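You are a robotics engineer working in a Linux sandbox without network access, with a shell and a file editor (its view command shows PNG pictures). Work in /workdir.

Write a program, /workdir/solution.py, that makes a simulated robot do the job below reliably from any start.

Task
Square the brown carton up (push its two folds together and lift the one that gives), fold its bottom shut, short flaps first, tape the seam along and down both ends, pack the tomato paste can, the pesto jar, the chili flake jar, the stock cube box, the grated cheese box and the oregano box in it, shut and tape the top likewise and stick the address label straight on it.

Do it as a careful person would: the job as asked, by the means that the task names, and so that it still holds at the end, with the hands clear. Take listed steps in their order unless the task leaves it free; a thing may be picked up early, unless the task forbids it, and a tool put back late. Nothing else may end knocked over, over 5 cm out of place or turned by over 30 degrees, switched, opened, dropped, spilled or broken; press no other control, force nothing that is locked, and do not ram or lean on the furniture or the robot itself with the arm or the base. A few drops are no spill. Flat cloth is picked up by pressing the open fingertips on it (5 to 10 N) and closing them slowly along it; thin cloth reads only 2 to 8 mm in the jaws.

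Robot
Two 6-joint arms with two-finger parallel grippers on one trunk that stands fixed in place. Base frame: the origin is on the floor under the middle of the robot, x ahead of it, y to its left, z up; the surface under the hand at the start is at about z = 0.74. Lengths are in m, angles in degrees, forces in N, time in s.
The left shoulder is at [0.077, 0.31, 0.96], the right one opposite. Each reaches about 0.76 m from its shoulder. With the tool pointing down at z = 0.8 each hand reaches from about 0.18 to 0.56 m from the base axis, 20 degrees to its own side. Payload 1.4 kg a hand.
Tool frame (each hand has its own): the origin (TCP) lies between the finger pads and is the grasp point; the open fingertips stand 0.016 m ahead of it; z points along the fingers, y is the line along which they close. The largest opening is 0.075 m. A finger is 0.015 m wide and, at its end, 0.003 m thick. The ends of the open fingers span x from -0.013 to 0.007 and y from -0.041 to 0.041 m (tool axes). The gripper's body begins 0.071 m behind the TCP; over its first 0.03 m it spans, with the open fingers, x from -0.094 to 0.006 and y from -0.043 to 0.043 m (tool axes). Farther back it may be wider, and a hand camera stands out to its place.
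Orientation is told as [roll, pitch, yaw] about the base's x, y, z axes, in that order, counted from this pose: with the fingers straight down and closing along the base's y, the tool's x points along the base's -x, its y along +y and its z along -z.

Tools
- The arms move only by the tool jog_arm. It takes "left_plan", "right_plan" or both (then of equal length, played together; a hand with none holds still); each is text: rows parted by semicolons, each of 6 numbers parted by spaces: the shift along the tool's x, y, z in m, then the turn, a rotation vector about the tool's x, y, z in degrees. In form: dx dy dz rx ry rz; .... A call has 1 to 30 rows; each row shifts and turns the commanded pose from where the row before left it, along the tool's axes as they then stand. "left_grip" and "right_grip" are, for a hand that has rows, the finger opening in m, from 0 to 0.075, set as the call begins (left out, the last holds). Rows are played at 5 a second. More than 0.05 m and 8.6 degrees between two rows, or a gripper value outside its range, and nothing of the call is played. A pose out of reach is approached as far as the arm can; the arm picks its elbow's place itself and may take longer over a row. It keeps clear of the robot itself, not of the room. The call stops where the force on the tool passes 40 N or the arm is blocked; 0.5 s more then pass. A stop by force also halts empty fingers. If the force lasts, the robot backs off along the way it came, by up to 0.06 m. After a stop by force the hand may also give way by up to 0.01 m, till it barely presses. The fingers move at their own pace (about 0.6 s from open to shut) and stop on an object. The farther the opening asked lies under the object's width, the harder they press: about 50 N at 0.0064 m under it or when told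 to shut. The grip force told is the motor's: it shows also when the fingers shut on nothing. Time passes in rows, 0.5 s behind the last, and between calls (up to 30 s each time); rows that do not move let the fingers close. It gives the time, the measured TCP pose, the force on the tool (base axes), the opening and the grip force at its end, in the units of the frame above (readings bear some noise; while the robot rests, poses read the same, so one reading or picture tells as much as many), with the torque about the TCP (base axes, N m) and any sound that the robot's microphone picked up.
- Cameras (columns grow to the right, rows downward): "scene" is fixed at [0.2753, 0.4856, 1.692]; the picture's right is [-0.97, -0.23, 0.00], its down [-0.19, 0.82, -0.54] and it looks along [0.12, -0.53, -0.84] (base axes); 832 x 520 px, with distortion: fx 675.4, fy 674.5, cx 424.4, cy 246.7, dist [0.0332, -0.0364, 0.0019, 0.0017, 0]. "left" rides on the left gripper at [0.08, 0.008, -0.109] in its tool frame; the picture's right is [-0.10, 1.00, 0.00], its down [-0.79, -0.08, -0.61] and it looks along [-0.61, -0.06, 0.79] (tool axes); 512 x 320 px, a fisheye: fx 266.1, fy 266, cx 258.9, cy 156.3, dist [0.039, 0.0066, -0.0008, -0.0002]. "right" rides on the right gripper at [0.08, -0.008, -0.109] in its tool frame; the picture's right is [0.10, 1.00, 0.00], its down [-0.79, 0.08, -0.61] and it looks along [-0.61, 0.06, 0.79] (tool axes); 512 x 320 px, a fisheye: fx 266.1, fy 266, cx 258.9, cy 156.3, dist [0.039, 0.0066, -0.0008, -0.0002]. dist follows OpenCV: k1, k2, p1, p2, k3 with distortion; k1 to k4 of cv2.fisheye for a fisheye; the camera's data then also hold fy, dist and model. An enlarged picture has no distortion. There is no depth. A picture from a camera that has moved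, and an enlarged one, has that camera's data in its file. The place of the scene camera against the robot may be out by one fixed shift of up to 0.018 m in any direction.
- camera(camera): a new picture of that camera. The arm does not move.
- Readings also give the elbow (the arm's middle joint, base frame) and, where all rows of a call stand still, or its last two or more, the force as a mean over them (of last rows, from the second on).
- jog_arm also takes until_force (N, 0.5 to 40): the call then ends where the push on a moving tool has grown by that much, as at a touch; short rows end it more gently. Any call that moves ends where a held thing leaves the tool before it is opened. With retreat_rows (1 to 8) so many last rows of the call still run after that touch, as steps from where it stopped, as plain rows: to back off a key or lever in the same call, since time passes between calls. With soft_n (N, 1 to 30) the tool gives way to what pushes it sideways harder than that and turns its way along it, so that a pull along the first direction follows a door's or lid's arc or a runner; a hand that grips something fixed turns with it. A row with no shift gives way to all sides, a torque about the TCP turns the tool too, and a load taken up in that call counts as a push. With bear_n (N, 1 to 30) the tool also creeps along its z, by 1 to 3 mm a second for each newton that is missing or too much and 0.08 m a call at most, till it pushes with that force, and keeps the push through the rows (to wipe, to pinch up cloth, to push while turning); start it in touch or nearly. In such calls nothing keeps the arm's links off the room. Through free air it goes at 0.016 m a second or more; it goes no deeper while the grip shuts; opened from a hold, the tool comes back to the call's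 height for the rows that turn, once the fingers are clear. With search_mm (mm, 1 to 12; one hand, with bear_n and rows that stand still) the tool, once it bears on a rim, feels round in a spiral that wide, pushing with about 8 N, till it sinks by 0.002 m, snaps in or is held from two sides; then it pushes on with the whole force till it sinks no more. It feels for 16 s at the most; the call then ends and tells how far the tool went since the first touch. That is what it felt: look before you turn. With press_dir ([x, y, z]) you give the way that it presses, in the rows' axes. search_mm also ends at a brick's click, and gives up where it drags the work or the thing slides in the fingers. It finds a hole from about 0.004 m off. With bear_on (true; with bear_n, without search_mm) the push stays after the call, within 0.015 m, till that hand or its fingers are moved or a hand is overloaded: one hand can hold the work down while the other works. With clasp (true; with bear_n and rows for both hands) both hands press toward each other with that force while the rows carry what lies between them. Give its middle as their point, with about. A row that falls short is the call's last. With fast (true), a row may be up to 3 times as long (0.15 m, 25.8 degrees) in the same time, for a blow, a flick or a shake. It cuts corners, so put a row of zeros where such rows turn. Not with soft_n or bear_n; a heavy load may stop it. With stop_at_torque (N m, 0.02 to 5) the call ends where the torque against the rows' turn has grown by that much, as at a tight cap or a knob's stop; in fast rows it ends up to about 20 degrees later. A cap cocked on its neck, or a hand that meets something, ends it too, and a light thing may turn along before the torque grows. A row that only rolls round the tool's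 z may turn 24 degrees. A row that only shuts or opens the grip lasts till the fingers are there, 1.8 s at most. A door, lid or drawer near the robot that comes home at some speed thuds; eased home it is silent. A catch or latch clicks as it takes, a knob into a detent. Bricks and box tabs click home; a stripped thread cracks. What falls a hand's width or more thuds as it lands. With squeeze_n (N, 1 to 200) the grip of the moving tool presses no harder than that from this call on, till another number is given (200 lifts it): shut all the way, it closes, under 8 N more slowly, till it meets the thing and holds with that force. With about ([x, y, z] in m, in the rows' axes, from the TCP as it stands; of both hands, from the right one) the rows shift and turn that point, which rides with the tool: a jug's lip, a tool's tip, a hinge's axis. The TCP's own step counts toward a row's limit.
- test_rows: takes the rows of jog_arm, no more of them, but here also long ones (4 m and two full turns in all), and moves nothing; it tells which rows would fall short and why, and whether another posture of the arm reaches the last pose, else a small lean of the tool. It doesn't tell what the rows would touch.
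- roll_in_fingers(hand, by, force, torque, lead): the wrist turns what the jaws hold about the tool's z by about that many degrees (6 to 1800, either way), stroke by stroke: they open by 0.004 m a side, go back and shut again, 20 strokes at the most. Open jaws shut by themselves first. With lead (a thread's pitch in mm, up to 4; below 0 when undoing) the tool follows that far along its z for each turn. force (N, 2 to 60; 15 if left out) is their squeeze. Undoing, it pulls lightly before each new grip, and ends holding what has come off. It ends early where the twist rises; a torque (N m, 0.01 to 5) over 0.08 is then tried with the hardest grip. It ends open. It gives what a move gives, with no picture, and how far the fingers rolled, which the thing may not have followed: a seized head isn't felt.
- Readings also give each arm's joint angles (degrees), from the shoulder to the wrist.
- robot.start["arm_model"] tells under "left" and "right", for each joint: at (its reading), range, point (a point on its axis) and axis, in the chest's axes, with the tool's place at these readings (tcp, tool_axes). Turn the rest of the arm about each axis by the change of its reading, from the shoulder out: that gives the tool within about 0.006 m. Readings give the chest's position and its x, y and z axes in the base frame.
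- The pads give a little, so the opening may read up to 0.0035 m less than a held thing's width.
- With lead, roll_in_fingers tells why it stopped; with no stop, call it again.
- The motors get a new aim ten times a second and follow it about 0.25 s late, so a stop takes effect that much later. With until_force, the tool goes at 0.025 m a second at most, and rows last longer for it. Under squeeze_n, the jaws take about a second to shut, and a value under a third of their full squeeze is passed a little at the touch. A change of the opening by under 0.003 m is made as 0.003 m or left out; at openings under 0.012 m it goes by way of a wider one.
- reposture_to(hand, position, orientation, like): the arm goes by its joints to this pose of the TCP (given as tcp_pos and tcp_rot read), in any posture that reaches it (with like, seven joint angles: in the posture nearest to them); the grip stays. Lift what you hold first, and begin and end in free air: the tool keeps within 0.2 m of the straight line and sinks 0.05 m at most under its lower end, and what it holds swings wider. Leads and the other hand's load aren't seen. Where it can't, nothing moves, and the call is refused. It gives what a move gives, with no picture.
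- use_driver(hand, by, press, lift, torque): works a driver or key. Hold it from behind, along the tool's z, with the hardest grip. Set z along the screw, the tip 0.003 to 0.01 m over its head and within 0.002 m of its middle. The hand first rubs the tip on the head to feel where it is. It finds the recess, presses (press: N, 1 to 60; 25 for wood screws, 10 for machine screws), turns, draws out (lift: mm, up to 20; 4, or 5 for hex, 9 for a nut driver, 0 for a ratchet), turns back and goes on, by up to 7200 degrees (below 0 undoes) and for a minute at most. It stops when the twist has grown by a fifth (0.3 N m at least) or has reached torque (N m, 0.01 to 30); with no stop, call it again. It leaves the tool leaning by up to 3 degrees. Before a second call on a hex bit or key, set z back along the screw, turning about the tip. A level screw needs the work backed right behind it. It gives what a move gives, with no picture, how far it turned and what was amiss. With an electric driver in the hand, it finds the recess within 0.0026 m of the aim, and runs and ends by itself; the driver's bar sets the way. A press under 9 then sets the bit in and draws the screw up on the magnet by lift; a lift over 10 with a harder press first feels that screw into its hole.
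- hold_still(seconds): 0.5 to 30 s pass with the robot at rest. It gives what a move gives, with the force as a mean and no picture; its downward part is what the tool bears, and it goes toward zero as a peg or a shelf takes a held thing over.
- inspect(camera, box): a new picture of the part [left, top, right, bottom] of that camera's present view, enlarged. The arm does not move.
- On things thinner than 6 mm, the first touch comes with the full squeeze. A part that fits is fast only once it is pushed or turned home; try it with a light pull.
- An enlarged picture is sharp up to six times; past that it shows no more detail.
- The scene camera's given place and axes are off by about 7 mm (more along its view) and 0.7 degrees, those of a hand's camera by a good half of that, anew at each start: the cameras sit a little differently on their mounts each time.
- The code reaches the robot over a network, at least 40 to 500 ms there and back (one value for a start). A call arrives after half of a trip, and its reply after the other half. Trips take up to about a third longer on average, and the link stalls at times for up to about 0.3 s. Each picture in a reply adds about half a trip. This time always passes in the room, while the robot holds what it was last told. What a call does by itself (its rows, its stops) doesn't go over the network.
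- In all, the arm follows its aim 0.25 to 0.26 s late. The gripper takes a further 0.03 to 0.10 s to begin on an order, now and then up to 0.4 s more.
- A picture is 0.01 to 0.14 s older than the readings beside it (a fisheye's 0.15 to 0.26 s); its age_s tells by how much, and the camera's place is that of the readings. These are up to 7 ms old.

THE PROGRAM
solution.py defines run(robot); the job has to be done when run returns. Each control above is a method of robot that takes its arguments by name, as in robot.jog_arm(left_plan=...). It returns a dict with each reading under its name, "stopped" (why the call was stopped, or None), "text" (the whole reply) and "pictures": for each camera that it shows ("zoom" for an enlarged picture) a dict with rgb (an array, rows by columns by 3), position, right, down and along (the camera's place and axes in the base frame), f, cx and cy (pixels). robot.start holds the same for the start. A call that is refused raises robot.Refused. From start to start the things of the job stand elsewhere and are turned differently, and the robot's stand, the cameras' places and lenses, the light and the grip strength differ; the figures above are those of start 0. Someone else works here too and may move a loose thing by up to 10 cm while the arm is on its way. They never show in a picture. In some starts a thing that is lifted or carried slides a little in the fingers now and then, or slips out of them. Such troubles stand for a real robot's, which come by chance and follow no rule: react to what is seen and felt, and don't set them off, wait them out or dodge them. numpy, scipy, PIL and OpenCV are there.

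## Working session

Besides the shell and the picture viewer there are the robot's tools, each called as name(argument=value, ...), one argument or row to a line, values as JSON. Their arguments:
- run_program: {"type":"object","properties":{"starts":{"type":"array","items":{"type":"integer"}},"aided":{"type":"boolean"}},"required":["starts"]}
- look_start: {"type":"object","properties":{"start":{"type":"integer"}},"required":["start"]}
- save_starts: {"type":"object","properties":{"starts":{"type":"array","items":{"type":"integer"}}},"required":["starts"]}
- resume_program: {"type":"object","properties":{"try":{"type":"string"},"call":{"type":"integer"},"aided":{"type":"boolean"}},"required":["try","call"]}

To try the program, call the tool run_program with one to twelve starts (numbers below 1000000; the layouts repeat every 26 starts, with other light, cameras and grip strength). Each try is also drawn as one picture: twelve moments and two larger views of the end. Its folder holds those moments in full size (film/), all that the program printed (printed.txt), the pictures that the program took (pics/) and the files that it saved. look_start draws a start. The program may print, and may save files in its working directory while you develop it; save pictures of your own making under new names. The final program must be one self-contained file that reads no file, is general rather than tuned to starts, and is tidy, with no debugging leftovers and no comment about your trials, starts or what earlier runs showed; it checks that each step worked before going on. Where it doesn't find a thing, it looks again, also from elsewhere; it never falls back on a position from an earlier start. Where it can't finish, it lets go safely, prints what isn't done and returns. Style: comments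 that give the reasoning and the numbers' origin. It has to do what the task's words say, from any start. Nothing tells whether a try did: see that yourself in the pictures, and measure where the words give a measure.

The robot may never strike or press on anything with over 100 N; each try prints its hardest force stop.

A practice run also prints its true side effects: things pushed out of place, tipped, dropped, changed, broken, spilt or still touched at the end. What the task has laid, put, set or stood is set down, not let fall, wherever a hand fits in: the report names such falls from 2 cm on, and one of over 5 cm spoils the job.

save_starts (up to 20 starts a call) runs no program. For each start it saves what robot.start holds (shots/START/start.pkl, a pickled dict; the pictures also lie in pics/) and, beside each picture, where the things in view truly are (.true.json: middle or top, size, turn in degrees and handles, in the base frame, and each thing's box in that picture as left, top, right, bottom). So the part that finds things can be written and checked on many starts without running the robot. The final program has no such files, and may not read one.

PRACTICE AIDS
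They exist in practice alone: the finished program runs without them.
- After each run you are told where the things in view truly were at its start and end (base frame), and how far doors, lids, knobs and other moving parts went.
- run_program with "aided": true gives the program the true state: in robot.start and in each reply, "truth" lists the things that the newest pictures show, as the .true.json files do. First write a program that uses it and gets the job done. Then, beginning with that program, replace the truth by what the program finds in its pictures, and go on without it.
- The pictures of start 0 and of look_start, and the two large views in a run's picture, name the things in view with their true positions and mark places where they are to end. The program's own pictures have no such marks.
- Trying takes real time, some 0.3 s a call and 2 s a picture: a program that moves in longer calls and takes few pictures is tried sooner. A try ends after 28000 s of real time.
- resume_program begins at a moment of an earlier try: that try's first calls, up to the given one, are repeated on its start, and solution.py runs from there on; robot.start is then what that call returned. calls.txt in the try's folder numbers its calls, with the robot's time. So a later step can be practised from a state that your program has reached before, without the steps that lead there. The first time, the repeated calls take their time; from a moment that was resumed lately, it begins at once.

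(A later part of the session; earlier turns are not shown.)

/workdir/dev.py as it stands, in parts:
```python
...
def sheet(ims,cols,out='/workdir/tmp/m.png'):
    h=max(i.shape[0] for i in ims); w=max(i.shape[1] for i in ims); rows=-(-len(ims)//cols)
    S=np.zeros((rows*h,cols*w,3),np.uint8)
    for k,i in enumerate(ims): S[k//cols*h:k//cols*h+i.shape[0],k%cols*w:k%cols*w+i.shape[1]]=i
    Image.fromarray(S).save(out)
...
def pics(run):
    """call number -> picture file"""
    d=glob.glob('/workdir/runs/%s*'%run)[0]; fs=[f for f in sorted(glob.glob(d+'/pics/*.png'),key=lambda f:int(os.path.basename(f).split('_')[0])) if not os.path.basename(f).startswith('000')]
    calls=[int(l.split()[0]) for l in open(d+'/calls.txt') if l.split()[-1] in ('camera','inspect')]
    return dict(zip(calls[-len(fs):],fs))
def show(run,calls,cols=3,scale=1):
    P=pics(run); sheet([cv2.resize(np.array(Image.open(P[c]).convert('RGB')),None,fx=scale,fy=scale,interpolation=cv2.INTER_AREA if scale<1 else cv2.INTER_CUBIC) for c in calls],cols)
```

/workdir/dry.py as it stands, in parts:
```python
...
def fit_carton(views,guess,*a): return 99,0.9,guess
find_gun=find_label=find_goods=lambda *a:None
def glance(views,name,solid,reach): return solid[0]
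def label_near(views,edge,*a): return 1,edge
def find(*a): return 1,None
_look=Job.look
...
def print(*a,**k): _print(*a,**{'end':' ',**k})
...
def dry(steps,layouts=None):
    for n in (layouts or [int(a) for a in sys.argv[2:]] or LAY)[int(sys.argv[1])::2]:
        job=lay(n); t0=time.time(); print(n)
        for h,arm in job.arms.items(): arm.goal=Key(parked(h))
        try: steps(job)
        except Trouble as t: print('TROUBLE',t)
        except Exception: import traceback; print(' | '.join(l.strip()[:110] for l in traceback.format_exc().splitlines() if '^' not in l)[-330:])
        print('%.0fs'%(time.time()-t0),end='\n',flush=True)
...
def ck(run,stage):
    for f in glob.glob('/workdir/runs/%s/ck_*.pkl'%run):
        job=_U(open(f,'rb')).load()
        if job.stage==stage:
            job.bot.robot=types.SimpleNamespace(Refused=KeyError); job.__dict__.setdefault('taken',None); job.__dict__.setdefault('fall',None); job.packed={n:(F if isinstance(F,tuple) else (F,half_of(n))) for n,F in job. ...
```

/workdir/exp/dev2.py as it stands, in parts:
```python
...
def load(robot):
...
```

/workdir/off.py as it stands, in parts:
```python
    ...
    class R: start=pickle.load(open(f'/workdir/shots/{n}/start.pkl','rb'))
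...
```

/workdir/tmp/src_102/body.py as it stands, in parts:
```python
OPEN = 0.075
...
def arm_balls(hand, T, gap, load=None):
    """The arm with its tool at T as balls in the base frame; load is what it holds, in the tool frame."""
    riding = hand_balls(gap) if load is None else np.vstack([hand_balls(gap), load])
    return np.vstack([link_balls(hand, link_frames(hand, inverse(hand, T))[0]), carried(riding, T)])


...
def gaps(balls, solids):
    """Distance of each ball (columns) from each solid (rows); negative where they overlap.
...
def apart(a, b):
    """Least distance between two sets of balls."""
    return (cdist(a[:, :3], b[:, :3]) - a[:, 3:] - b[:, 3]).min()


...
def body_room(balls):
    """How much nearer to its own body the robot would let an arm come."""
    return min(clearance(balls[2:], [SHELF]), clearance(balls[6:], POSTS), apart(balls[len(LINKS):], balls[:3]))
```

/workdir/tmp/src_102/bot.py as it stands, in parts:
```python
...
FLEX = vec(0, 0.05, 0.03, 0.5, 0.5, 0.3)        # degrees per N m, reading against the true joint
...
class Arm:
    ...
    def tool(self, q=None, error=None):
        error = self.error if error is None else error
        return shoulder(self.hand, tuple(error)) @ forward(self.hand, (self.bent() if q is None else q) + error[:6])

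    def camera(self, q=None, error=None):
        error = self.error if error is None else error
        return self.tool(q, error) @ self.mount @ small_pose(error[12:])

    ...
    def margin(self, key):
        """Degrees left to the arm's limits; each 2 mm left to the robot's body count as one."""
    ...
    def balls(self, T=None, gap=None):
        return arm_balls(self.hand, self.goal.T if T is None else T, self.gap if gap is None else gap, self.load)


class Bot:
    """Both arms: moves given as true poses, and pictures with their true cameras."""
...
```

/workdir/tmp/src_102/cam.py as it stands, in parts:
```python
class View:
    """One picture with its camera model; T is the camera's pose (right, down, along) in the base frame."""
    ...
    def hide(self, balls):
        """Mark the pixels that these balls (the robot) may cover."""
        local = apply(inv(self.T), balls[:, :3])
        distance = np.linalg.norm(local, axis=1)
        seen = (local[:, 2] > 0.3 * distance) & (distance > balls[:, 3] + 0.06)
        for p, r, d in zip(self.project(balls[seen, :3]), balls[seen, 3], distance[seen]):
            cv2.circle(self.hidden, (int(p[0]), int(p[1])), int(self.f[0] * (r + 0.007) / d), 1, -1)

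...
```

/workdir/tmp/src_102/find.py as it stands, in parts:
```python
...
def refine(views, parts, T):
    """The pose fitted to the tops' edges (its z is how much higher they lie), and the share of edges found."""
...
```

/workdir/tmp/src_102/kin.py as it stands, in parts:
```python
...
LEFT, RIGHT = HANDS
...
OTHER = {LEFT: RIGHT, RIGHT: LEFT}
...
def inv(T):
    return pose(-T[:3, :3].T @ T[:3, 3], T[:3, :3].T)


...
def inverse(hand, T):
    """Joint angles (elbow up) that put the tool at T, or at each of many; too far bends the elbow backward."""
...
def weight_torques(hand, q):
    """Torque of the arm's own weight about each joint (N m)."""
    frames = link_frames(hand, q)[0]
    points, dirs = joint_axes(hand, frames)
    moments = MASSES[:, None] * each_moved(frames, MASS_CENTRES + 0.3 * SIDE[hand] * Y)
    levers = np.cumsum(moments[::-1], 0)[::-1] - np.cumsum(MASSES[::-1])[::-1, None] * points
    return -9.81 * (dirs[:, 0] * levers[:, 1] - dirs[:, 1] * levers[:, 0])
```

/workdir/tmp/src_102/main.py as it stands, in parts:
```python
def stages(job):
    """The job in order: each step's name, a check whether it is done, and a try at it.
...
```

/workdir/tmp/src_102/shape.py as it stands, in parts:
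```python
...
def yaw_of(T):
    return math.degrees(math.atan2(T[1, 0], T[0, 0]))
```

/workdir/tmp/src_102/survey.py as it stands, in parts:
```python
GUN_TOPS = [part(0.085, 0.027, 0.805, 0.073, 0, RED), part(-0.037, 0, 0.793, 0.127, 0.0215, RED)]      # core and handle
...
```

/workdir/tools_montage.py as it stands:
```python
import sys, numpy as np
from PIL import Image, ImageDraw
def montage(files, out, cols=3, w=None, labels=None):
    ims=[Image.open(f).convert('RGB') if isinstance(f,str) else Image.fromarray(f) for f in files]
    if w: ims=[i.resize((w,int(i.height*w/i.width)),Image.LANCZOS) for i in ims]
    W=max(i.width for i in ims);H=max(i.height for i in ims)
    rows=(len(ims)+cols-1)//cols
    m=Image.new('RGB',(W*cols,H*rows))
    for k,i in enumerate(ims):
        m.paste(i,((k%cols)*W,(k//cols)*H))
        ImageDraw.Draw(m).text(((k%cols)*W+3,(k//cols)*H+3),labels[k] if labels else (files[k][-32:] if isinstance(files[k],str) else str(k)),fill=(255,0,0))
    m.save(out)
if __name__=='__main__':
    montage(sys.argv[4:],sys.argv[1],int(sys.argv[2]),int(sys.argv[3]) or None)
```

```bash
cd /workdir && cat > tmp/q1.py <<'E'
exec(open('/workdir/dry.py').read())
job=ck('102_start77',8)
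print('things',{k:(np.round(v[0][:3,3],3),np.round(v[1],3)) for k,v in job.things.items() if k in('card','wall','cloth')},job.table_edge,'\n')
_route=Bot.route
def route(self,hand,goal,obstacles,room,grip=None):
    t=time.time(); r=_route(self,hand,goal,obstacles,room,grip)
    if r is None:
        arm=self.arms[hand]; gap=max(arm.gap,grip or 0); b=arm.balls(goal,gap); o=self.arms[OTHER[hand]].balls()
        print('\nNONE',hand,goal[:3,3],'gap',gap,'clear',np.round(gaps(b,obstacles).min(1),3),'apart %.3f body %.3f margin %.1f'%(apart(b,o),body_room(b),arm.margin(goal)),inverse(hand,goal),'from',inverse(hand,arm.goal.T),'%.0fs'%(time.time()-t),'\n')
    return r
Bot.route=route
try: stages(job)[8][2]()
except Trouble as t: print(t)
E
python3 tmp/q1.py; cat off.py | head -30
```

```text
things {'card': (array([ 0.745, -0.078,  0.867]), array([0.02, 0.22, 0.15])), 'wall': (array([ 0.5, -0.8,  1.1]), array([0.8, 0.1, 0.5]))} 0.2010000000000004 
 tip_ov (51,-13,20) 0.60; tumble (27,2,0) 0.60; 
NONE left [ 0.315 -0.066  0.86 ] gap 0.0751 clear [0.03  0.046 0.047 0.34  0.492 0.27  0.274 0.194 0.37  0.225 0.327 0.217 0.259 0.28  0.211 0.352 0.242 0.198 0.108 0.196 0.034 0.107 0.192 0.039 0.147 0.199 0.109 0.225
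 0.226 0.193] apart 0.100 body 0.007 margin 8.0 [ 75.238  52.584  77.911  70.17  167.169 113.579] from [  5.542  32.644 100.641  29.534  16.722  83.556] 5s 
 Backing off: no free way for the left hand to [ 0.31 -0.07  0.86] # offline header: solution.py's names + lay(n) -> Job with true things, no robot
import os,sys,pickle,builtins,json,glob,time
os.makedirs('/workdir/tmp/dry',exist_ok=True); os.chdir('/workdir/tmp/dry')
for _f in 'kin cam shape fit body bot see find plan job survey square turn flaps tape goods pack label main'.split(): exec(compile(open(f'/workdir/src/{_f}.py').read(),f'/workdir/src/{_f}.py','exec'))
def trace(*a): pass
np.set_printoptions(precision=3,suppress=True,linewidth=170)
LAY=[n for n in range(25) if n!=23]
EDGE={0:25,1:30,2:30,3:30,4:30,5:25,6:25,8:30,9:25,10:25,11:30,12:25,13:25,15:30,16:30,17:35,18:25,19:35,20:25,21:25,22:35}
def layout_truth(n):
    if n==7: return pickle.load(open('/workdir/runs/033_start7/ck_survey.pkl','rb'))[1]['truth']
    return json.load(open(glob.glob('/workdir/runs/07[89]_start%d/truth.json'%n)[0]))
def lay(n,empty=False):
    class R: start=pickle.load(open(f'/workdir/shots/{n}/start.pkl','rb'))
    job=Job(R); T=job.T=layout_truth(n); job.things={}; g=T['goods board']['centre']
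    job.table_edge=EDGE.get(n,5*round((g[0]-0.205)*20))/100
    for k,name in (('goods board','goods board'),('packing board','gun board'),('label feeder','feeder')):
        if k in T: t=T[k]; job.things[name]=box(t['centre'],t['size'],t['yaw'])
    for k in GOODS: job.things[k]=pose(T[k]['centre'],rot(Z,T[k]['yaw'])),half_of(k)
    t=T['red tape gun']; job.gun=pose(vec(*t['centre'])+rot(Z,t['yaw']-90)@vec(0.0164,-0.049,-0.006),rot(Z,t['yaw']-180)@DOWN); job.things.update(gun_solids(job.gun))
    t=T['address label']; job.label=pose(t['centre'],rot(Z,t['yaw']+90))@pose((-0.057,0,0)); job.things['label']=job.label@pose((0.015,0,0)),vec(0.015,0.038,0.002)
    c=T.get('carton leaflet',dict(centre=[job.table_edge+0.575,g[1]-0.3],yaw=-90))
    job.things['card']=(pose([*c['centre'][:2],TABLE],rot(Z,c['yaw']+90))@pose([-0.096,0,0],rot(Y,25))@pose([0.02,0,0.15]),vec(0.02,0.22,0.15))
    c=T['brown carton']; job.carton=Carton(vec(*c['centre'][:2],c['yaw']+90)-0.085*rot(Z,c['yaw']+90)[:,1])
    g=job.things['gun board']; job.things['wall']=wall_at(min(-0.66,apply(g[0],g[1]*CORNERS)[:,1].min()-0.05))
    if empty: job.things={'card':box((1.2,0,0.9),(0.1,0.1,0.1))}; job.table_edge=0.2
    return job
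def plot(job,cartons=(),label='',S=400):
    im=np.full((int(0.75*S),int(1.3*S),3),255,np.uint8)
    px=lambda p:np.rint(np.column_stack([(0.55-p[:,1])*S,(0.87-p[:,0])*S])).astype(np.int32)
    for v in np.arange(-0.7,0.6,0.1): cv2.line(im,*map(tuple,px(vec([0,v,0],[1,v,0]))),(235,235,235) if abs(v)>0.01 else (180,180,180))
```

```bash
cd /workdir && cat src/square.py
```

```text
# Tilts and leans to choose from.  The back of a shut finger stands upright at a tilt of 20 degrees.
STANCES = {LEFT: list(itertools.product((20, 14), range(0, 41, 10))), RIGHT: list(itertools.product((12,), range(0, 41, 10)))}


def shovel(carton, hand, tilt, lean):
    """Tool axes with the fingers tilted towards the carton's middle, and leaning away from the robot for reach."""
    return rot(Z, carton.place[2]) @ rot(Y, -lean) @ rot(X, -SIDE[hand] * tilt) @ DOWN


def fold_key(carton, hand, stance, height=0.0, out=0.0, force=0.0):
    """A fingertip against one of the two outer folds; the right one rises with the shear.

    The left hand pushes with the back of its shut fingers.  The right one is open and takes its fold
    between the fingers, to push with the outer one and later to press on top with the inner one.
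    """
    tilt, lean = stance
    u, a = carton.along, math.radians(carton.shear)
    diagonal = (LENGTH + WIDTH * math.cos(a)) * u - WIDTH * math.sin(a) * Z
    point = carton.middle * (1, 1, 0) + SIDE[hand] * (diagonal @ u / 2 + out) * u + (TABLE + height) * Z
    corner = np.interp(lean, (0, 10), (0.001, 0.006))
    if hand == LEFT:
        # Once the wall is steep the fingertip climbs it a little: pushed along the table, it would dig in.
        climb = np.interp(carton.shear, (25, 70), (0, 0.009))
        return key_at(point + climb * (Z - u / math.tan(a)), shovel(carton, hand, tilt + max(carton.shear - 50, 0) / 2, lean),
                      vec(corner, -0.003, 0.016), -force * u)
    return key_at(point + WIDTH * (math.sin(a) - math.sin(math.radians(FLAT))) * Z, shovel(carton, hand, tilt, lean),
                  vec(corner, -OPEN / 2, 0.016), force * (unit(diagonal) if carton.shear > 10 else u))


def crease_key(carton, stance, angle, force=NO_FORCE, lift=0.0):
    """The right hand's inner fingertip on the upper wall, 0.075 from its edge, with the walls sheared to that angle."""
    a, u = math.radians(angle), carton.along
    foot = carton.middle * (1, 1, 0) + (OPEN - HALF[0] + WIDTH / 2 * math.cos(math.radians(carton.shear))) * u
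    return key_at(foot - WIDTH * math.cos(a) * u + (TABLE + 2 * BOARD + WIDTH * math.sin(a) + lift) * Z,
                  shovel(carton, RIGHT, np.clip(10 - 0.4 * (angle - 90), 0, 10), stance[1]),
                  vec(np.interp(stance[1], (0, 10), (0.001, 0.006)), OPEN / 2 + 0.0015, 0.016), force)


def ease_of(job, hand, keys, gap):
    """Merit of going through these keys, for the joints and for the things around."""
    arm = job.arms[hand]
    merit = min(arm.margin(key) for key in keys) / 8
    return merit if merit < 0 else min(merit, *(clearance(arm.balls(key.T, gap), job.others()) / 0.008 for key in keys))


def open_carton(job, flat, goal):
    """Push the folds together and lift the right one, which gives; the carton ends square, at the goal."""
    bot = job.bot

    def state(angle):
        share = np.clip((angle - 30) / 55, 0, 1)
        drift = WIDTH / 2 * (math.cos(math.radians(flat.shear)) - math.cos(math.radians(min(angle, 30)))) * flat.along
        return Carton((1 - share) * (flat.place + drift) + share * goal, 0, angle)

    square, stance, gaps_of = Carton(goal, 0, 90.0), {}, {LEFT: 0.0, RIGHT: OPEN}
    yield min(job.footing(square), *(job.room(Carton(goal + 0.06 * square.along * (a > 90), 0, a)) for a in (90, 135)))
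    for hand in HANDS:
        def merit(option):
            keys = [fold_key(flat, hand, option, h, 0.012) for h in (0.002, 0.05)]
            keys += [fold_key(state(a), hand, option, 0.003, 0, f) for a, f in ((7, 19), (30, 7), (60, 5), (88, 5))]
            keys += [crease_key(square, option, a, -6 * Z, 0.004) for a in (90, 115, 140) if hand == RIGHT]
            return min(ease_of(job, hand, keys, gaps_of[hand]), 1.0) - option[1] / 400 + option[0] / 200 - 0.06

        stance[hand] = max(STANCES[hand], key=merit)
        yield merit(stance[hand])
    yield
    floor, felt = {h: 0.0 for h in HANDS}, {h: 0.0 for h in HANDS}

    def keys(carton, heights, out=0.0, force=0.0):
        """A tilted finger that is held back by its fold sinks by a third of that; the left would jam on the table."""
        return {h: fold_key(carton, h, stance[h], floor[h] + height - min(out, 0) / 3 * (h == LEFT), felt[h] + out, force)
                for h, height in zip(HANDS, heights)}

    def go(*moments, **options):
        bot.move({h: [m[h] for m in moments] for h in HANDS}, **options)

    def tip(hand):
        return apply(job.arms[hand].tool(), job.arms[hand].goal.at)

    def span():
        return np.linalg.norm(tip(LEFT) - tip(RIGHT))

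    job.travel({h: key.T for h, key in keys(flat, (0.05, 0.05), 0.012).items()}, gaps_of, rest=2)
    seen = fit_carton([bot.picture(hand) for hand in HANDS], flat, 0.01, 0.01)[2]
    trace('note', job, 'close look', seen.place - flat.place, stance)  #D
    if np.any(np.abs(np.array([flat.along, flat.across]) @ (seen.middle - flat.middle)) > (0.007, 0.02)) or abs(seen.place[2] - flat.place[2]) > 3:
        raise Trouble('the flat carton has been moved')
    go(keys(flat, (0.008, 0.008), 0.012))
    # Along its fingers a hand is stiff, up to 10 N a millimetre; so it is the wrists that press the tips down.
    go({h: Key(key.T, -4 * Z, key.at) for h, key in keys(flat, (-0.002, -0.002), 0.014).items()}, step=0.004)
    floor.update({h: np.clip(tip(h)[2] - TABLE, -0.003, 0.002) for h in HANDS})
    trace('note', job, 'floor', [tip(h)[2] for h in HANDS])  #D
    # The right fold stands 7 to 14 mm over the table; a fingertip higher than 9 mm slips over it.
    # It gives at 10 to 20 N, and needs less the farther it has opened.
    for height, most in ((0.0055, 21), (0.005, 25), (0.0065, 29)):
        heights = 0.0005, height
        # Force without contact would swing the soft wrists up and over the folds, so touch them first.
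        go(keys(flat, (0.002, height), 0.012), keys(flat, heights, -0.01), step=0.004)
        for hand, key in keys(flat, heights).items():
            felt[hand] += SIDE[hand] * job.arms[hand].miss(key) @ flat.along
        go(*[keys(flat, heights, -0.008 * (1 - force / 8), force) for force in (2, 4, 6, 8)])
        before = span()
        trace('note', job, 'felt', felt, before)  #D
        if abs(before - LENGTH - WIDTH) > 0.016:
            raise Trouble('a fingertip has missed its fold')
        go(*[keys(state(angle), heights, 0, force) for angle, force in
             ((6, 8), (6, most), *[(7.4, most)] * 3, (10, most - 2), (14, most - 5), (19, 11), (25, 9), (30, 8))], step=0.005)
        trace('note', job, 'gave', before - span())  #D
        # At 30 degrees the folds are 13.5 mm nearer each other.
        if before - span() > 0.007:
            break
        go(keys(flat, heights, 0, 7), keys(flat, heights), keys(flat, heights, 0.012), step=0.01)
    else:
        raise Trouble('neither fold gives')
    go(*[keys(state(angle), heights, 0, 5) for angle in (40, 50, 60, 70, 80, 88)], step=0.015)
    job.carton = square = square.at(goal + (felt[LEFT] - felt[RIGHT]) / 2 * square.along)
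    bot.move({RIGHT: [crease_key(square, stance[RIGHT], 90, 3 * square.along, 0.006),
                      crease_key(square, stance[RIGHT], 90, 3 * square.along - 8 * Z)]}, step=0.005)
    left = job.arms[LEFT].goal
    bot.move({LEFT: [eased(left), eased(left, 0.008 * square.along + 0.02 * Z), eased(left, 0.015 * square.along + 0.09 * Z)]})
    job.park(LEFT)
    overbend(job, square, stance[RIGHT], 9)


def overbend(job, carton, stance, seconds):
    """Shear the lying carton on to its creases' stop at 135 degrees and hold it there.

    Friction under the fingertip draws the upper wall along, so nothing has to hold the carton back.
    The creases take a set with time: after nine seconds they spring back to square.
    """
    u = carton.along
    job.bot.move({RIGHT: [crease_key(carton, stance, a, (3 * u - 8 * Z) * max(0, (130 - a) / 40) - 4 * Z * min(1, (a - 90) / 40))
                          for a in range(95, 141, 5)]})
    job.bot.wait(seconds)
    job.bot.move({RIGHT: [crease_key(carton, stance, a, NO_FORCE, 0.004) for a in range(135, 89, -5)]})
    job.bot.move({RIGHT: [eased(crease_key(carton, (0, stance[1] + 10), 90), 0.035 * Z - 0.015 * u)]})


def too_near(place):
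    """By how much a lying carton is too near the robot for a hand to take its flaps and tip it."""
    return max(0.0, 0.497 + 0.0022 * place[2] - place[0])


def opening(job, flat):
    """Open the carton where it lies, and draw it meanwhile to where there is room to crease it."""
    for hand, gap in ((LEFT, 0.0), (RIGHT, OPEN)):
        yield max(ease_of(job, hand, [fold_key(flat, hand, stance, 0.002, 0.012)], gap) for stance in STANCES[hand])
    goals = sorted((flat.place + (x, y, phi) for x in (-0.025, 0, 0.025) for y in (-0.04, 0, 0.04) for phi in (0, -6)),
                   key=lambda goal: np.linalg.norm((goal - flat.place) * (1, 1, 0.002)) + 3 * too_near(goal))
    merit, goal, step = best_of(((goal, open_carton(job, flat, goal)) for goal in goals), 8)
    yield merit and min(merit, 0.35 if too_near(goal) else 2)
    yield
    job.expect(step, Carton(goal, 0, 88.0), Carton(flat.place))


def drag(job, flat, goal):
    """Slide the flat carton under two fingertips; their rubber holds better than the table does."""
    ways = [flat.at(flat.place + share * (goal.place - flat.place)) for share in np.linspace(0, 1, 6)]
    yield min(job.room(way) for way in ways[1:]) + 0.5
    keys = {}
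    for hand, arm in job.arms.items():
        points = [way.middle + SIDE[hand] * 0.1 * way.along for way in ways]
        pull = 2.5 * unit(points[-1] - points[0] + 1e-6 * X)
        touches = [Touch(point, -Z, pull - 6 * Z, [TABLE_TOP], rot(Z, way.place[2] - flat.place[2])) for point, way in zip(points, ways)]
        keys[hand], merit = fingertip_keys(arm, touches, job.others() + TRUNK + [box(flat.middle, (0.3, 0.01, 0.7), flat.place[2])],
                                           (1.0,), slant=(-20, 45), firm=Z)
        yield merit
    yield
    job.travel({h: eased(keys[h][0], 0.03 * Z).T for h in HANDS}, {h: 0.0 for h in HANDS})
    job.bot.move({h: [eased(keys[h][0], -0.003 * Z), Key(keys[h][0].T, -6 * Z, keys[h][0].at)] for h in HANDS}, step=0.008)
    job.bot.steer({h: keys[h][1:] + [Key(keys[h][-1].T, -6 * Z, keys[h][-1].at, Z)] for h in HANDS}, 0.6, step=0.008)
    job.bot.move({h: [eased(keys[h][-1]), eased(keys[h][-1], 0.04 * Z)] for h in HANDS})
```

View /workdir/runs/102_start75/pics/000_scene.png

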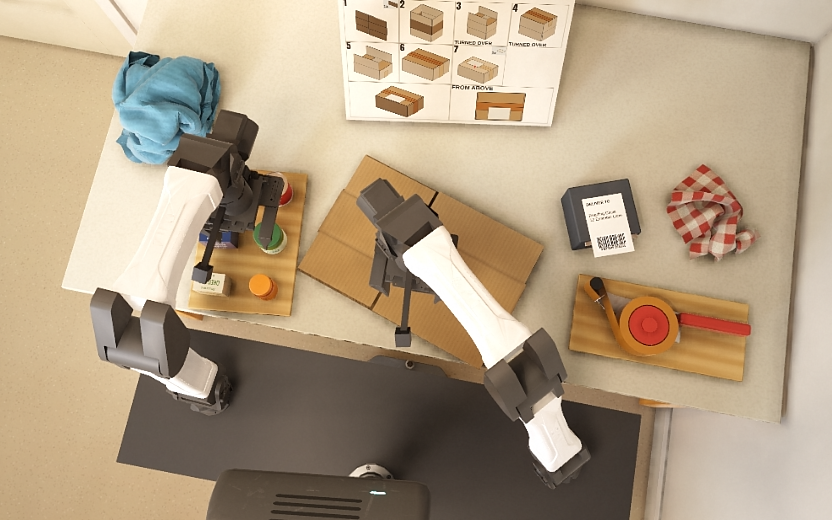

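```bash
cd /workdir && cat src/tape.py; python3 -c "
from dev import *
P=pics('102_start74'); cs=[c for c in P if 559<c<650]; print(cs)"; sed -n '574,600p' runs/102_start74/calls.txt | tr '\n' ';'; grep -o "\[tape [0-9]*\][0-9]* tape.*" runs/102_start74/out.txt | head -3; grep -n "gun\|grip" runs/102_start74/out.txt | cut -c1-150 | head
```

```text
# The tape gun in its own frame, which is the tool's frame for a plain grip on the handle from above.
ROLLER, ROLLER_RADIUS, ROLL, ROLL_RADIUS = vec(0.189, 0.03, -0.006), 0.014, vec(0.085, -0.027, -0.006), 0.055
GUN = np.array([(x, 0, -0.006, 0.017) for x in np.arange(-0.085, 0.02, 0.015)]
               + [(*(ROLL + rot(Z, a) @ vec(0.03, 0, z)), 0.026) for a in range(0, 360, 36) for z in (-0.008, 0.008)]
               + [(x, y, z, r) for x, y, r in ((0.189, 0.03, 0.014), (0.165, 0.02, 0.014), (0.18, 0.0, 0.012))
                  for z in (-0.024, -0.006, 0.012)])
GUN_WEIGHT, GUN_MIDDLE, HANDLE = 4.5, vec(0.07, -0.015, -0.006), 0.022
GUN_HEIGHT = BOARD_TOP + 0.023      # of that frame while the gun lies on its board


def gun_solids(F):
    """Handle, roll and head of the gun lying at F."""
    return {'gun handle': (F @ pose((-0.037, 0, -0.006)), vec(0.066, 0.012, 0.016)),
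            'gun roll': (F @ pose(ROLL), vec(ROLL_RADIUS, 0, 0.029)),
            'gun head': (F @ pose((0.17, 0.012, -0.006)), vec(0.035, 0.033, 0.029))}


GUN_PARTS = tuple(gun_solids(np.eye(4)))


def least_tilt(arm, *frames):
    """The least lean of the hand along the handle with which it reaches the gun at these places."""
    for tilt in range(0, 46, 3):
        if min(arm.margin(shifted(F @ pose(NO_SHIFT, rot(Y, -tilt)), h * Z)) for F in frames for h in (0, 0.075)) > 3:
            return tilt
    raise Trouble('the tape gun lies out of reach')


def look_at_gun(job):
    points = apply(job.gun, [(x, y, -0.03) for x in (-0.1, -0.04, 0.02, 0.08, 0.12) for y in (-0.06, 0.01)])
    find_gun(job, job.look(RIGHT, points, 2, distance=0.26), job.gun[:2, 3] - 0.13, job.gun[:2, 3] + 0.13)


def take_gun(job, tilt):
    """Grip the handle from above, the hand leaning along it by `tilt`; returns the tool's pose in the gun's frame."""
    arm, grip = job.arms[RIGHT], pose(NO_SHIFT, rot(Y, -tilt))
    T = job.gun @ grip
    job.travel({RIGHT: shifted(T, 0.075 * Z)}, {RIGHT: 0.06}, rest=2)
    if find([job.bot.picture(RIGHT)], GUN_TOPS[1:], job.gun[:2, 3] - 0.006, job.gun[:2, 3] + 0.006, [yaw_of(job.gun)])[0] < 0.25:
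        raise Trouble('the tape gun has been moved')
    job.bot.steer({RIGHT: [Key(shifted(T, h * Z)) for h in (0.045, 0.02, 0.0)]})
    job.bot.move({RIGHT: [arm.goal]}, {RIGHT: 0.0}, rest=5, squeeze_n=200)
    if not arm.holds(HANDLE):
        job.bot.move({RIGHT: [arm.goal]}, {RIGHT: 0.06}, rest=4)
        raise Trouble('the fingers did not close on the handle of the tape gun')
    for name in GUN_PARTS:
        del job.things[name]
    arm.load, arm.weight = carried(GUN, inv(grip)), (GUN_WEIGHT, apply(inv(grip), GUN_MIDDLE))
    return grip


def lay_gun(job, F, grip):
    """Lower the gun from just over F and let go."""
    arm, T = job.arms[RIGHT], F @ grip
    job.bot.steer({RIGHT: [Key(shifted(T, h * Z)) for h in (0.015, 0.008, 0.003)]}, step=0.01)
    arm.weight = None
    job.bot.move({RIGHT: [T]}, step=0.004)
    job.bot.move({RIGHT: [T]}, {RIGHT: 0.06}, rest=4)
    arm.load, job.gun = None, F
    job.things.update(gun_solids(F))
    job.bot.move({RIGHT: [shifted(T, 0.075 * Z)]})


def shift_gun(job, F):
    """Move the gun a little on its board."""
    start = job.gun
    grip = take_gun(job, least_tilt(job.arms[RIGHT], start, F))
    job.bot.move({RIGHT: [shifted(start @ grip, 0.015 * Z), shifted(F @ grip, 0.015 * Z)]}, step=0.01)
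    lay_gun(job, F, grip)


def nearer_place(job):
    """The nearest place on its board where the hand can take the gun from straight above."""
    others = job.others('gun board', *GUN_PARTS) + job.carton.panels
    options = []
    for along, aside, turn in itertools.product(np.arange(0, 0.101, 0.01), (0, 0.01, 0.02), range(0, 26, 5)):
        F = turned(job.gun @ pose((along, -aside, 0)), Z, -turn, apply(job.gun, ROLL + (along, -aside, 0)))
        if min(job.arms[RIGHT].margin(shifted(F, h * Z)) for h in (0, 0.05)) > 5:
            options.append((along + aside + turn / 500 + 0.1 * crowding(carried(GUN, F), others), F))
    if not options:
        raise Trouble('the tape gun lies out of reach')
    return min(options, key=first)[1]


def roller_keys(carton):
    """The roller's way: up the right wall and onto the flaps, along the seam, down the left wall, and the cut.

    The gun is drawn handle first, at 10 to 105 degrees to the card: steeper, its blade touches, which is
    what cuts the tape in the end.  Tape takes from about 4 N on.  A roller that pushes over an edge would
    drag the carton along, so it goes round the edges in the air.
    """
    u, ahead = carton.along, carton.across
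    wall, top = HALF[0] + ROLLER_RADIUS, HALF[2] + ROLLER_RADIUS + 0.001

    def key(s, h, angle, force=0.0, normal=NO_FORCE):
        return key_at(carton.middle + s * u + h * Z, axes(ahead, x=-rot(ahead, angle) @ u), ROLLER, force * normal, normal)

    low = -0.006                    # 58 mm under the edge; a longer tail does not come off the roll in one piece
    up = [key(-wall - 0.02, low, 100), key(-wall, low, 100, 0, u), key(-wall, low, 100, 7, u)]
    up += [key(-wall, h, 100, 6, u) for h in (0.006, 0.02, 0.034, 0.046)]
    up += [key(-wall, 0.05, 100), key(0.003 - wall, top - 0.002, 100), key(0.012 - wall, top + 0.003, 100)]
    up += [key(s, top, angle, force, -Z) for s, angle, force in ((-0.116, 100, 0), (-0.115, 100, 5), (-0.098, 95, 9), (-0.08, 90, 10))]
    along = [key(s, top, np.interp(s, (-0.08, 0, 0.1), (90, 58, 32)), 10, -Z) for s in np.linspace(-0.06, 0.1, 8)]
    along += [key(0.106, top, 24, 8, -Z), key(0.11, top, 15, 5, -Z), key(0.117, top, 15), key(0.13, top + 0.002, 15),
              key(wall + 0.005, top - 0.003, 15), key(wall + 0.008, 0.045, 15), key(wall + 0.006, 0.04, 15)]
    down = [key(wall, 0.04, 15, force, -u) for force in (0, 2, 4, 6)]
    down += [key(wall, h, 15, 6, -u) for h in np.arange(0.032, -0.02, -0.008)] + [key(wall, -0.016, 15, 2, -u)]
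    cut = [key(wall, -0.016, a, 1, -u) for a in (24, 32, 38, 44, 50)] + [key(wall + 0.03, -0.01, 50), key(wall + 0.04, 0.06, 45)]
    return up, along, down, cut


def tape(job, carton, end):
    """Tape the seam of the end that is up, while the left hand holds flaps and carton."""
    bot, left, right = job.bot, job.arms[LEFT], job.arms[RIGHT]
    shut = carton.folded(WALLS, end, 90.0)
    up, along, down, cut = roller_keys(carton)
    probes = [up[0], up[2], up[6], up[-1], along[3], along[7], along[-1], down[3], down[-2], cut[4], cut[-1]]
    yield min(right.margin(key) for key in probes) / 8
    balls = [arm_balls(RIGHT, key.T, HANDLE, GUN) for key in probes]
    others = job.around(*GUN_PARTS)
    yield min(clearance(b, others) for b in balls) / 0.012
    top = carton.middle + HALF[2] * Z

    # The left hand first holds both long flaps down, a fingertip on each, till the tape has taken hold of them.
    def straddle(pitch, twist, aside):
        R = rot(Z, twist) @ axes(rot(carton.across, -pitch) @ -Z, y=carton.across)
        keys = [key_at(top + aside * carton.along + h * Z, R, vec(0.007, 0, 0.016), -f * Z)
                for h, f in ((0.07, 0), (0.04, 0), (0.02, 8), (0.001, 16))]
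        own = arm_balls(LEFT, keys[-1].T, OPEN)
        return min(1.0, left.margin(keys[0]) / 10, left.margin(keys[-1]) / 10, clearance(own, others) / 0.02,
                   (min(apart(own, b) for b in balls[:4]) - 0.01) / 0.02) - 2 * aside, keys

    merit, hold = max((straddle(*stance) for stance in itertools.product((35, 25, 45), (0, -15, 15, -30), (0, 0.025, 0.05))), key=first)
    yield merit
    # Later it presses on the taped top, or the roller would push the carton away from the last wall.
    touch = Touch(top + 0.01 * carton.along, -Z, -12 * Z, shut.panels)
    touch.avoid = np.vstack(balls[6:9])
    (press,), merit = fingertip_keys(left, [touch], others)
    yield merit
    yield

    def draw():
        job.travel({LEFT: hold[0].T}, {LEFT: OPEN})
        bot.move({LEFT: hold[1:]}, step=0.01)
        job.carton = shut
        trace('spy', job)  #D
        grip = take_gun(job, 0)
        bot.move({RIGHT: [shifted(job.gun, 0.03 * Z), shifted(job.gun, 0.075 * Z)]}, step=0.01)
        try:
            job.travel({RIGHT: up[0].T})
            bot.steer({RIGHT: up}, 0.6, 0.035, 0.008)
            trace('spy', job)  #D
            bot.move({LEFT: [eased(hold[-1]), eased(hold[-1], 0.05 * Z + 0.03 * carton.along)]})
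            job.park(LEFT)
            bot.steer({RIGHT: along}, 0.6, 0.035, 0.008)
            trace('spy', job)  #D
            job.travel({LEFT: eased(press, 0.02 * Z).T}, {LEFT: 0.0})
            bot.move({LEFT: [eased(press, -0.003 * Z), press]}, step=0.008)
            bot.steer({RIGHT: down}, 0.6, 0.035, 0.008)
            trace('spy', job)  #D
            bot.move({LEFT: [eased(press), eased(press, 0.02 * Z)]})
            job.park(LEFT)
            bot.steer({RIGHT: cut}, 0.6, 0.035, 0.008)
        except Trouble as trouble:
            print('Backing off:', trouble)
            job.withdraw()
        job.travel({RIGHT: shifted(job.gun, 0.075 * Z)})
        bot.move({RIGHT: [shifted(job.gun, 0.03 * Z)]})
        lay_gun(job, job.gun, grip)
        yield

    job.expect(draw(), shut, carton)


def seal(job, end, liked):
    """Tape that end.  The gun is first set nearer if the hand cannot take it from straight above."""
    look_at_gun(job)
    if least_tilt(job.arms[RIGHT], job.gun):
        job.gun_home = job.gun if job.gun_home is None else job.gun_home
        shift_gun(job, nearer_place(job))
        look_at_gun(job)
    job.do(tape, liked, end)


def return_gun(job):
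    look_at_gun(job)
    shift_gun(job, job.gun_home)
    job.gun_home = None
[561, 563, 573, 574, 578, 593, 594, 596, 598, 602, 642, 643, 645, 648]
574 1093.5 s camera;575 1099.2 s jog_arm;576 1101.2 s jog_arm;577 1104.3 s jog_arm;578 1104.4 s camera;579 1105.5 s jog_arm;580 1106.4 s jog_arm;581 1107.4 s jog_arm;582 1108.2 s reposture_to;583 1110.0 s jog_arm;584 1111.4 s jog_arm;585 1112.9 s jog_arm;586 1114.7 s jog_arm;587 1115.9 s jog_arm;588 1117.3 s jog_arm;589 1118.9 s jog_arm;590 1120.7 s jog_arm;591 1124.7 s jog_arm;592 1129.8 s jog_arm;593 1129.9 s camera;594 1130.0 s camera;595 1133.4 s jog_arm;596 1133.5 s camera;597 1134.9 s jog_arm;598 1135.0 s camera;599 1140.5 s jog_arm;600 1142.5 s jog_arm;[tape 73]157 tape (0.492,-0.119,37.5) 0.95
[tape 71]563 tape (0.452,-0.0615,13.3) -1.31
[tape 59]598 tape (0.501,-0.112,6.99) 1
1:[edge 72][instruction 66][tape 70][label 58 e-2,0][gun 42 e0,0][chili 54 e-2,1][grated 58 e1,2][pesto 64 e0,2][stock 60 e2,3][tomato 42 e1,2][oregan
48:[glance stock 52 d-6,-2]290 grip -0.3 (1.3,-2.46,1.58)
50:[glance stock 61 d2,2]306 grip -0.4 (1.57,-1.99,0.457)
55:[glance grate 59 d0,0]326 grip -0.9 (-0.192,-3.22,0.466)
60:[glance tomat 41 d-1,1]346 grip -0.4 (1.44,-3.02,-0.672)
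65:[glance pesto 69 d0,0]367 grip -0.8 (1.44,-5.07,0.189)
71:[glance orega 28 d-2,-2]387 grip -1.7 (1.45,-3.64,0.403)
73:[glance orega 80 d4,0]403 grip -1.3 (1.56,-4.21,-1.55)
79:[glance chili 51 d-6,-2]424 grip -2.1 (1.38,-2.81,-0.503)
89:[glance chili 51 d-6,2]461 grip -2.5 (1.64,1.48,2.03)
```

```bash
cd /workdir && python3 -c "
from dev import *
show('102_start74',[563,578,598,602,642,643],3,0.8)"; sed -n '74,100p' runs/102_start74/out.txt | cut -c1-220 | sed -n '5,20p'
```

```text
417 restage chili flake jar 0.000109 0.0871
[glance chili 51 d-6,-2]424 grip -2.1 (1.38,-2.81,-0.503)
   STOP 425 stopped in row 5 (left hand): the held thing left the tool; the comman
     l 8 rows; aims -8,44,79,10,85,-6 -8,43,78,12,84,-6 -8,42,77,13,84,-6 read -8,44,0,77,13,84,-6 tcp 645,368,883 F -2,0,0 from -8,48,84,2,84,-6
Backing off: stopped in row 5 (left hand): the held thing left the tool; the commanded pose is now the measured one
439 LOOK74 88 k3 420,56,-0 sh87 90,90,90,90/0,0,7,-0 
== fall: call 454 t 885 cpu 94
454 locate chili 0.5088972 (0.19019781,0.21182474,0.13886039,0.26403496,0.121811636,0.16461094,0.08819627,0.056824937,0.0621075,0.062356837,0.048235856,0.11251431)
[chili 50 e-2,2]454 pack_next (0.42,0.0559,-0.23) 2
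455 slot 0.958
455 restage chili flake jar 8.65e-05 0.0804
[glance chili 51 d-6,2]461 grip -2.5 (1.64,1.48,2.03)
469 put -2.5 (3.24,0.882,2.86)
[glance chili 55 d6,4]477 grip -1.7 (-0.378,-1.88,-1.5)
[over 79 d-8,2,0]486 put -2 (1.4,1.75,-1.22)
[glance chili 58 d-1,5]== 14 pack the chili flake jar: call 490 t 961 cpu 112
```

View /workdir/tmp/m.png

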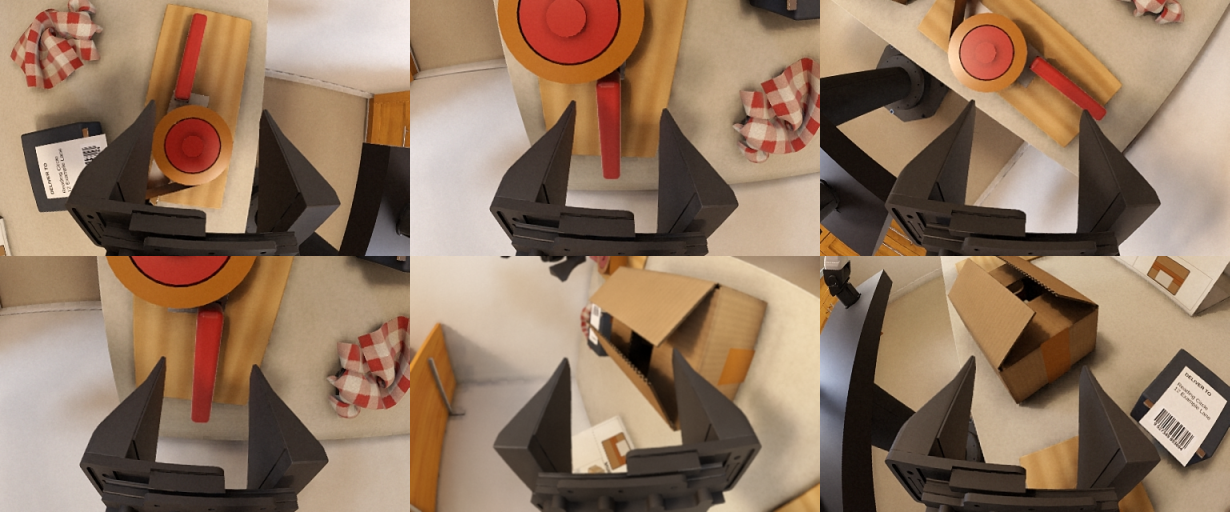

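```bash
cd /workdir && cat src/survey.py | sed -n 1,60p; python3 -c "
from dev import *
import glob
P=pics('102_start74'); cs=[c for c in P if 150<c<175]; print(cs)
for f in sorted(glob.glob('runs/102_start74/views_*')):
    T=pickle.load(open(f,'rb'))[1]
    if T and 'red tape gun' in T: print(f[-18:],T['red tape gun']['centre'],T['red tape gun']['yaw'])
P2=pics('102_start73'); c2=[c for c in P2 if 500<c<525]; print(c2)
sheet([np.array(Image.open(f).convert('RGB'))[::1,::1] for f in (P[cs[-1]],P[578],P[602])],3)"
```

```text
GUN_TOPS = [part(0.085, 0.027, 0.805, 0.073, 0, RED), part(-0.037, 0, 0.793, 0.127, 0.0215, RED)]      # core and handle
LABEL_TOPS = [part(0, 0, 0.815, 0.114, 0.076, WHITE), part(0.03, 0, 0.815, 0.106, 0.114, DARK)]        # label and feeder


def calibrate_arms(job):
    """Look at the flat carton from six postures of each arm, and fit the arms' errors to its outline."""
    bot = job.bot
    job.travel({h: arm.goal.T for h, arm in job.arms.items()}, {h: OPEN for h in HANDS})
    job.park(*HANDS)
    views = [bot.picture(camera) for camera in ('scene', *HANDS)]
    for attempt in range(3):
        try:
            if attempt:
                views = []
                for hand in HANDS:
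                    views += job.look(hand, area((0.3, -0.35), (0.6, 0.2), TABLE), 1 + attempt, distance=0.4)
                    job.park(hand)
            middle, views = Carton(find_flat_carton(views)).middle, []
            for hand, arm in job.arms.items():
                frames = [T for T in lookouts(arm, middle, -Z, (0.27, 0.4), 40 + 5 * attempt)[attempt::3]
                          if is_free(arm, T, job.around(), job.arms[OTHER[hand]].balls())]
                for T in spread_out(hand, frames, 6):
                    job.travel({hand: T}, rest=2)
                    views.append(bot.picture(hand))
                job.park(hand)
            job.carton = Carton(calibrate(bot, views, find_flat_carton(views)))
            return views
        except Trouble as trouble:
            print('Looking again:', trouble)
    raise Trouble('the flat carton cannot be made out')


def find_gun(job, views, low=(0.2, -0.8), high=(0.62, -0.3)):
    """It lies on its side at the right, its handle to the outside."""
    T = job.seek(RIGHT, 'tape gun', views, GUN_TOPS, low, high, range(40, 141, 5), enough=0.4)
    job.gun = refine(views, GUN_TOPS, T)[0] @ pose(NO_SHIFT, np.diag([1.0, -1.0, -1.0]))
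    job.gun[2, 3] = GUN_HEIGHT
    job.things.update(gun_solids(job.gun))


def find_label(job, views, low=(0.4, -0.7), high=(0.78, -0.1)):
    """Its free edge points roughly at the robot."""
    T = job.seek(RIGHT, 'label', views, LABEL_TOPS, low, high, range(-60, 61, 5))
    T = refine(views, LABEL_TOPS, T)[0]
    job.label = T @ pose((-LABEL_LENGTH / 2, 0, LABEL_HEIGHT - T[2, 3]))
    job.things['feeder'] = job.label @ pose((0.082, 0, -0.0375)), vec(0.06, 0.059, 0.0375)
    job.things['label'] = job.label @ pose((0.015, 0, 0)), vec(0.015, LABEL_WIDTH / 2, 0.002)


def find_board(job, hand, name, views, size, middle, reach, angles):
    T = job.seek(hand, name, views, [part(0, 0, BOARD_TOP, *size, WOOD)], middle - reach, middle + reach, angles, enough=0.2)
    job.things[name] = shifted(T, (TABLE + BOARD_TOP) / 2 * Z), vec(*size, BOARD_TOP - TABLE) / 2


def survey(job):
    """Calibrate the arms and find all that matters on the table."""
    earlier = calibrate_arms(job)
    views = {}
[152, 153, 155, 157, 161]
ws_0574_carton.pkl [0.452, -0.471, 0.778] 90.0
ws_0594_carton.pkl [0.451, -0.469, 0.778] 90.0
ws_0714_carton.pkl [0.457, -0.475, 0.778] 90.0
ws_0734_carton.pkl [0.457, -0.475, 0.778] 90.0
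ws_0746_carton.pkl [0.444, -0.505, 0.778] 81.0
ws_0780_carton.pkl [0.444, -0.505, 0.778] 81.0
ws_0818_carton.pkl [0.444, -0.505, 0.778] 81.0
[504]
```

View /workdir/tmp/m.png

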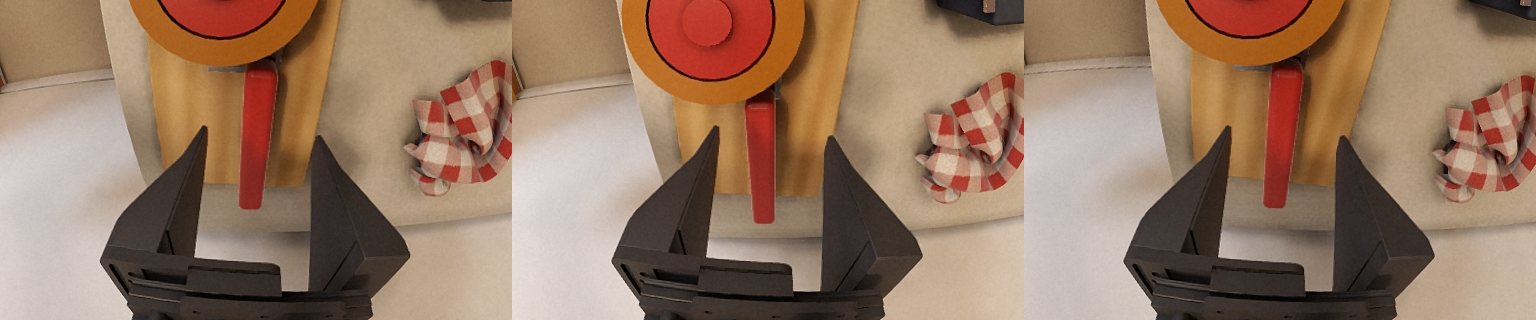

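```bash
cd /workdir && cat >> dry.py <<'E'
from PIL import Image
def pics(run):
    d=glob.glob('/workdir/runs/%s*'%run)[0]; fs=[f for f in sorted(glob.glob(d+'/pics/*.png'),key=lambda f:int(os.path.basename(f).split('_')[0])) if not os.path.basename(f).startswith('000')]
    calls=[int(l.split()[0]) for l in open(d+'/calls.txt') if l.split()[-1] in ('camera','inspect')]
    return dict(zip(calls[-len(fs):],fs))
def view_at(job,run,call):
    f=pics(run)[call]; d=json.load(open(f[:-4]+'.json')); d['rgb']=np.array(Image.open(f).convert('RGB')); V=View(d)
    V.hand=LEFT if 'left' in os.path.basename(f) else RIGHT; arm=job.arms[V.hand]; q=inverse(V.hand,V.T@inv(arm.mount))
    V.q=q+FLEX*weight_torques(V.hand,q); V.T=arm.camera(V.q); V.hide(arm_balls(V.hand,arm.tool(V.q),OPEN)); V.screens=[]
    return V
E
cat > tmp/q2.py <<'E'
exec(open('/workdir/dry.py').read().replace('def find(*a): return 1,None','').replace('find_gun=find_label=find_goods=lambda *a:None',''))
job=ck('102_start74',17); print('gun',job.gun[:3,3],'\n')
for cs in ((155,157),(561,563),(596,598),(645,648)):
    try: V=[view_at(job,'102_start74',c) for c in cs]
    except KeyError: continue
    s,T=find(V,GUN_TOPS,job.gun[:2,3]-0.13,job.gun[:2,3]+0.13,range(40,141,5),cell=0.003); R,sh=refine(V,GUN_TOPS,T)
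    print(cs,'%.2f'%s,T[:3,3],yaw_of(T),R[:3,3],'%.1f %.2f'%(yaw_of(R),sh),[np.round(v.T[:3,3],2) for v in V],'\n')
for c in (161,578,602):
    V=view_at(job,'102_start74',c); print(c,(V.T@inv(job.arms[RIGHT].mount))[:3,3],[(round(s,2),T[:2,3]) for s,T in (find([V],P,job.gun[:2,3]-0.03,job.gun[:2,3]+0.03,[yaw_of(job.gun)]) for P in (GUN_TOPS,GUN_TOPS[1:],GUN_TOPS[:1]))],'\n')
E
python3 tmp/q2.py
```

```text
gun [ 0.482 -0.515  0.772] 
 (155, 157) 0.73 [ 0.484 -0.516  0.   ] 85.0 [ 0.483 -0.515 -0.001] 85.9 0.96 [array([ 0.39, -0.47,  1.06]), array([ 0.42, -0.49,  1.11])] 
 (561, 563) 0.71 [ 0.481 -0.495  0.   ] 85.0 [ 0.482 -0.494  0.001] 84.7 0.99 [array([ 0.42, -0.42,  1.1 ]), array([ 0.48, -0.44,  1.08])] 
 (596, 598) 0.57 [ 0.469 -0.519  0.   ] 90.0 [ 0.47  -0.518  0.001] 90.2 0.98 [array([ 0.42, -0.48,  1.05]), array([ 0.47, -0.48,  1.09])] 
 (645, 648) 0.71 [ 0.469 -0.519  0.   ] 90.0 [ 0.471 -0.52   0.001] 90.3 0.94 [array([ 0.38, -0.47,  1.06]), array([ 0.44, -0.54,  1.09])] 
 161 [ 0.481 -0.511  0.842] [(np.float32(0.4), array([ 0.482, -0.515])), (np.float32(0.67), array([ 0.482, -0.513])), (np.float32(0.13), array([ 0.48 , -0.515]))] 
 578 [ 0.477 -0.494  0.844] [(np.float32(0.3), array([ 0.47 , -0.521])), (np.float32(0.51), array([ 0.474, -0.519])), (np.float32(0.39), array([ 0.464, -0.523]))] 
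 602 [ 0.467 -0.514  0.843] [(np.float32(0.3), array([ 0.472, -0.517])), (np.float32(0.59), array([ 0.472, -0.517])), (np.float32(0.13), array([ 0.462, -0.521]))] 
 
```

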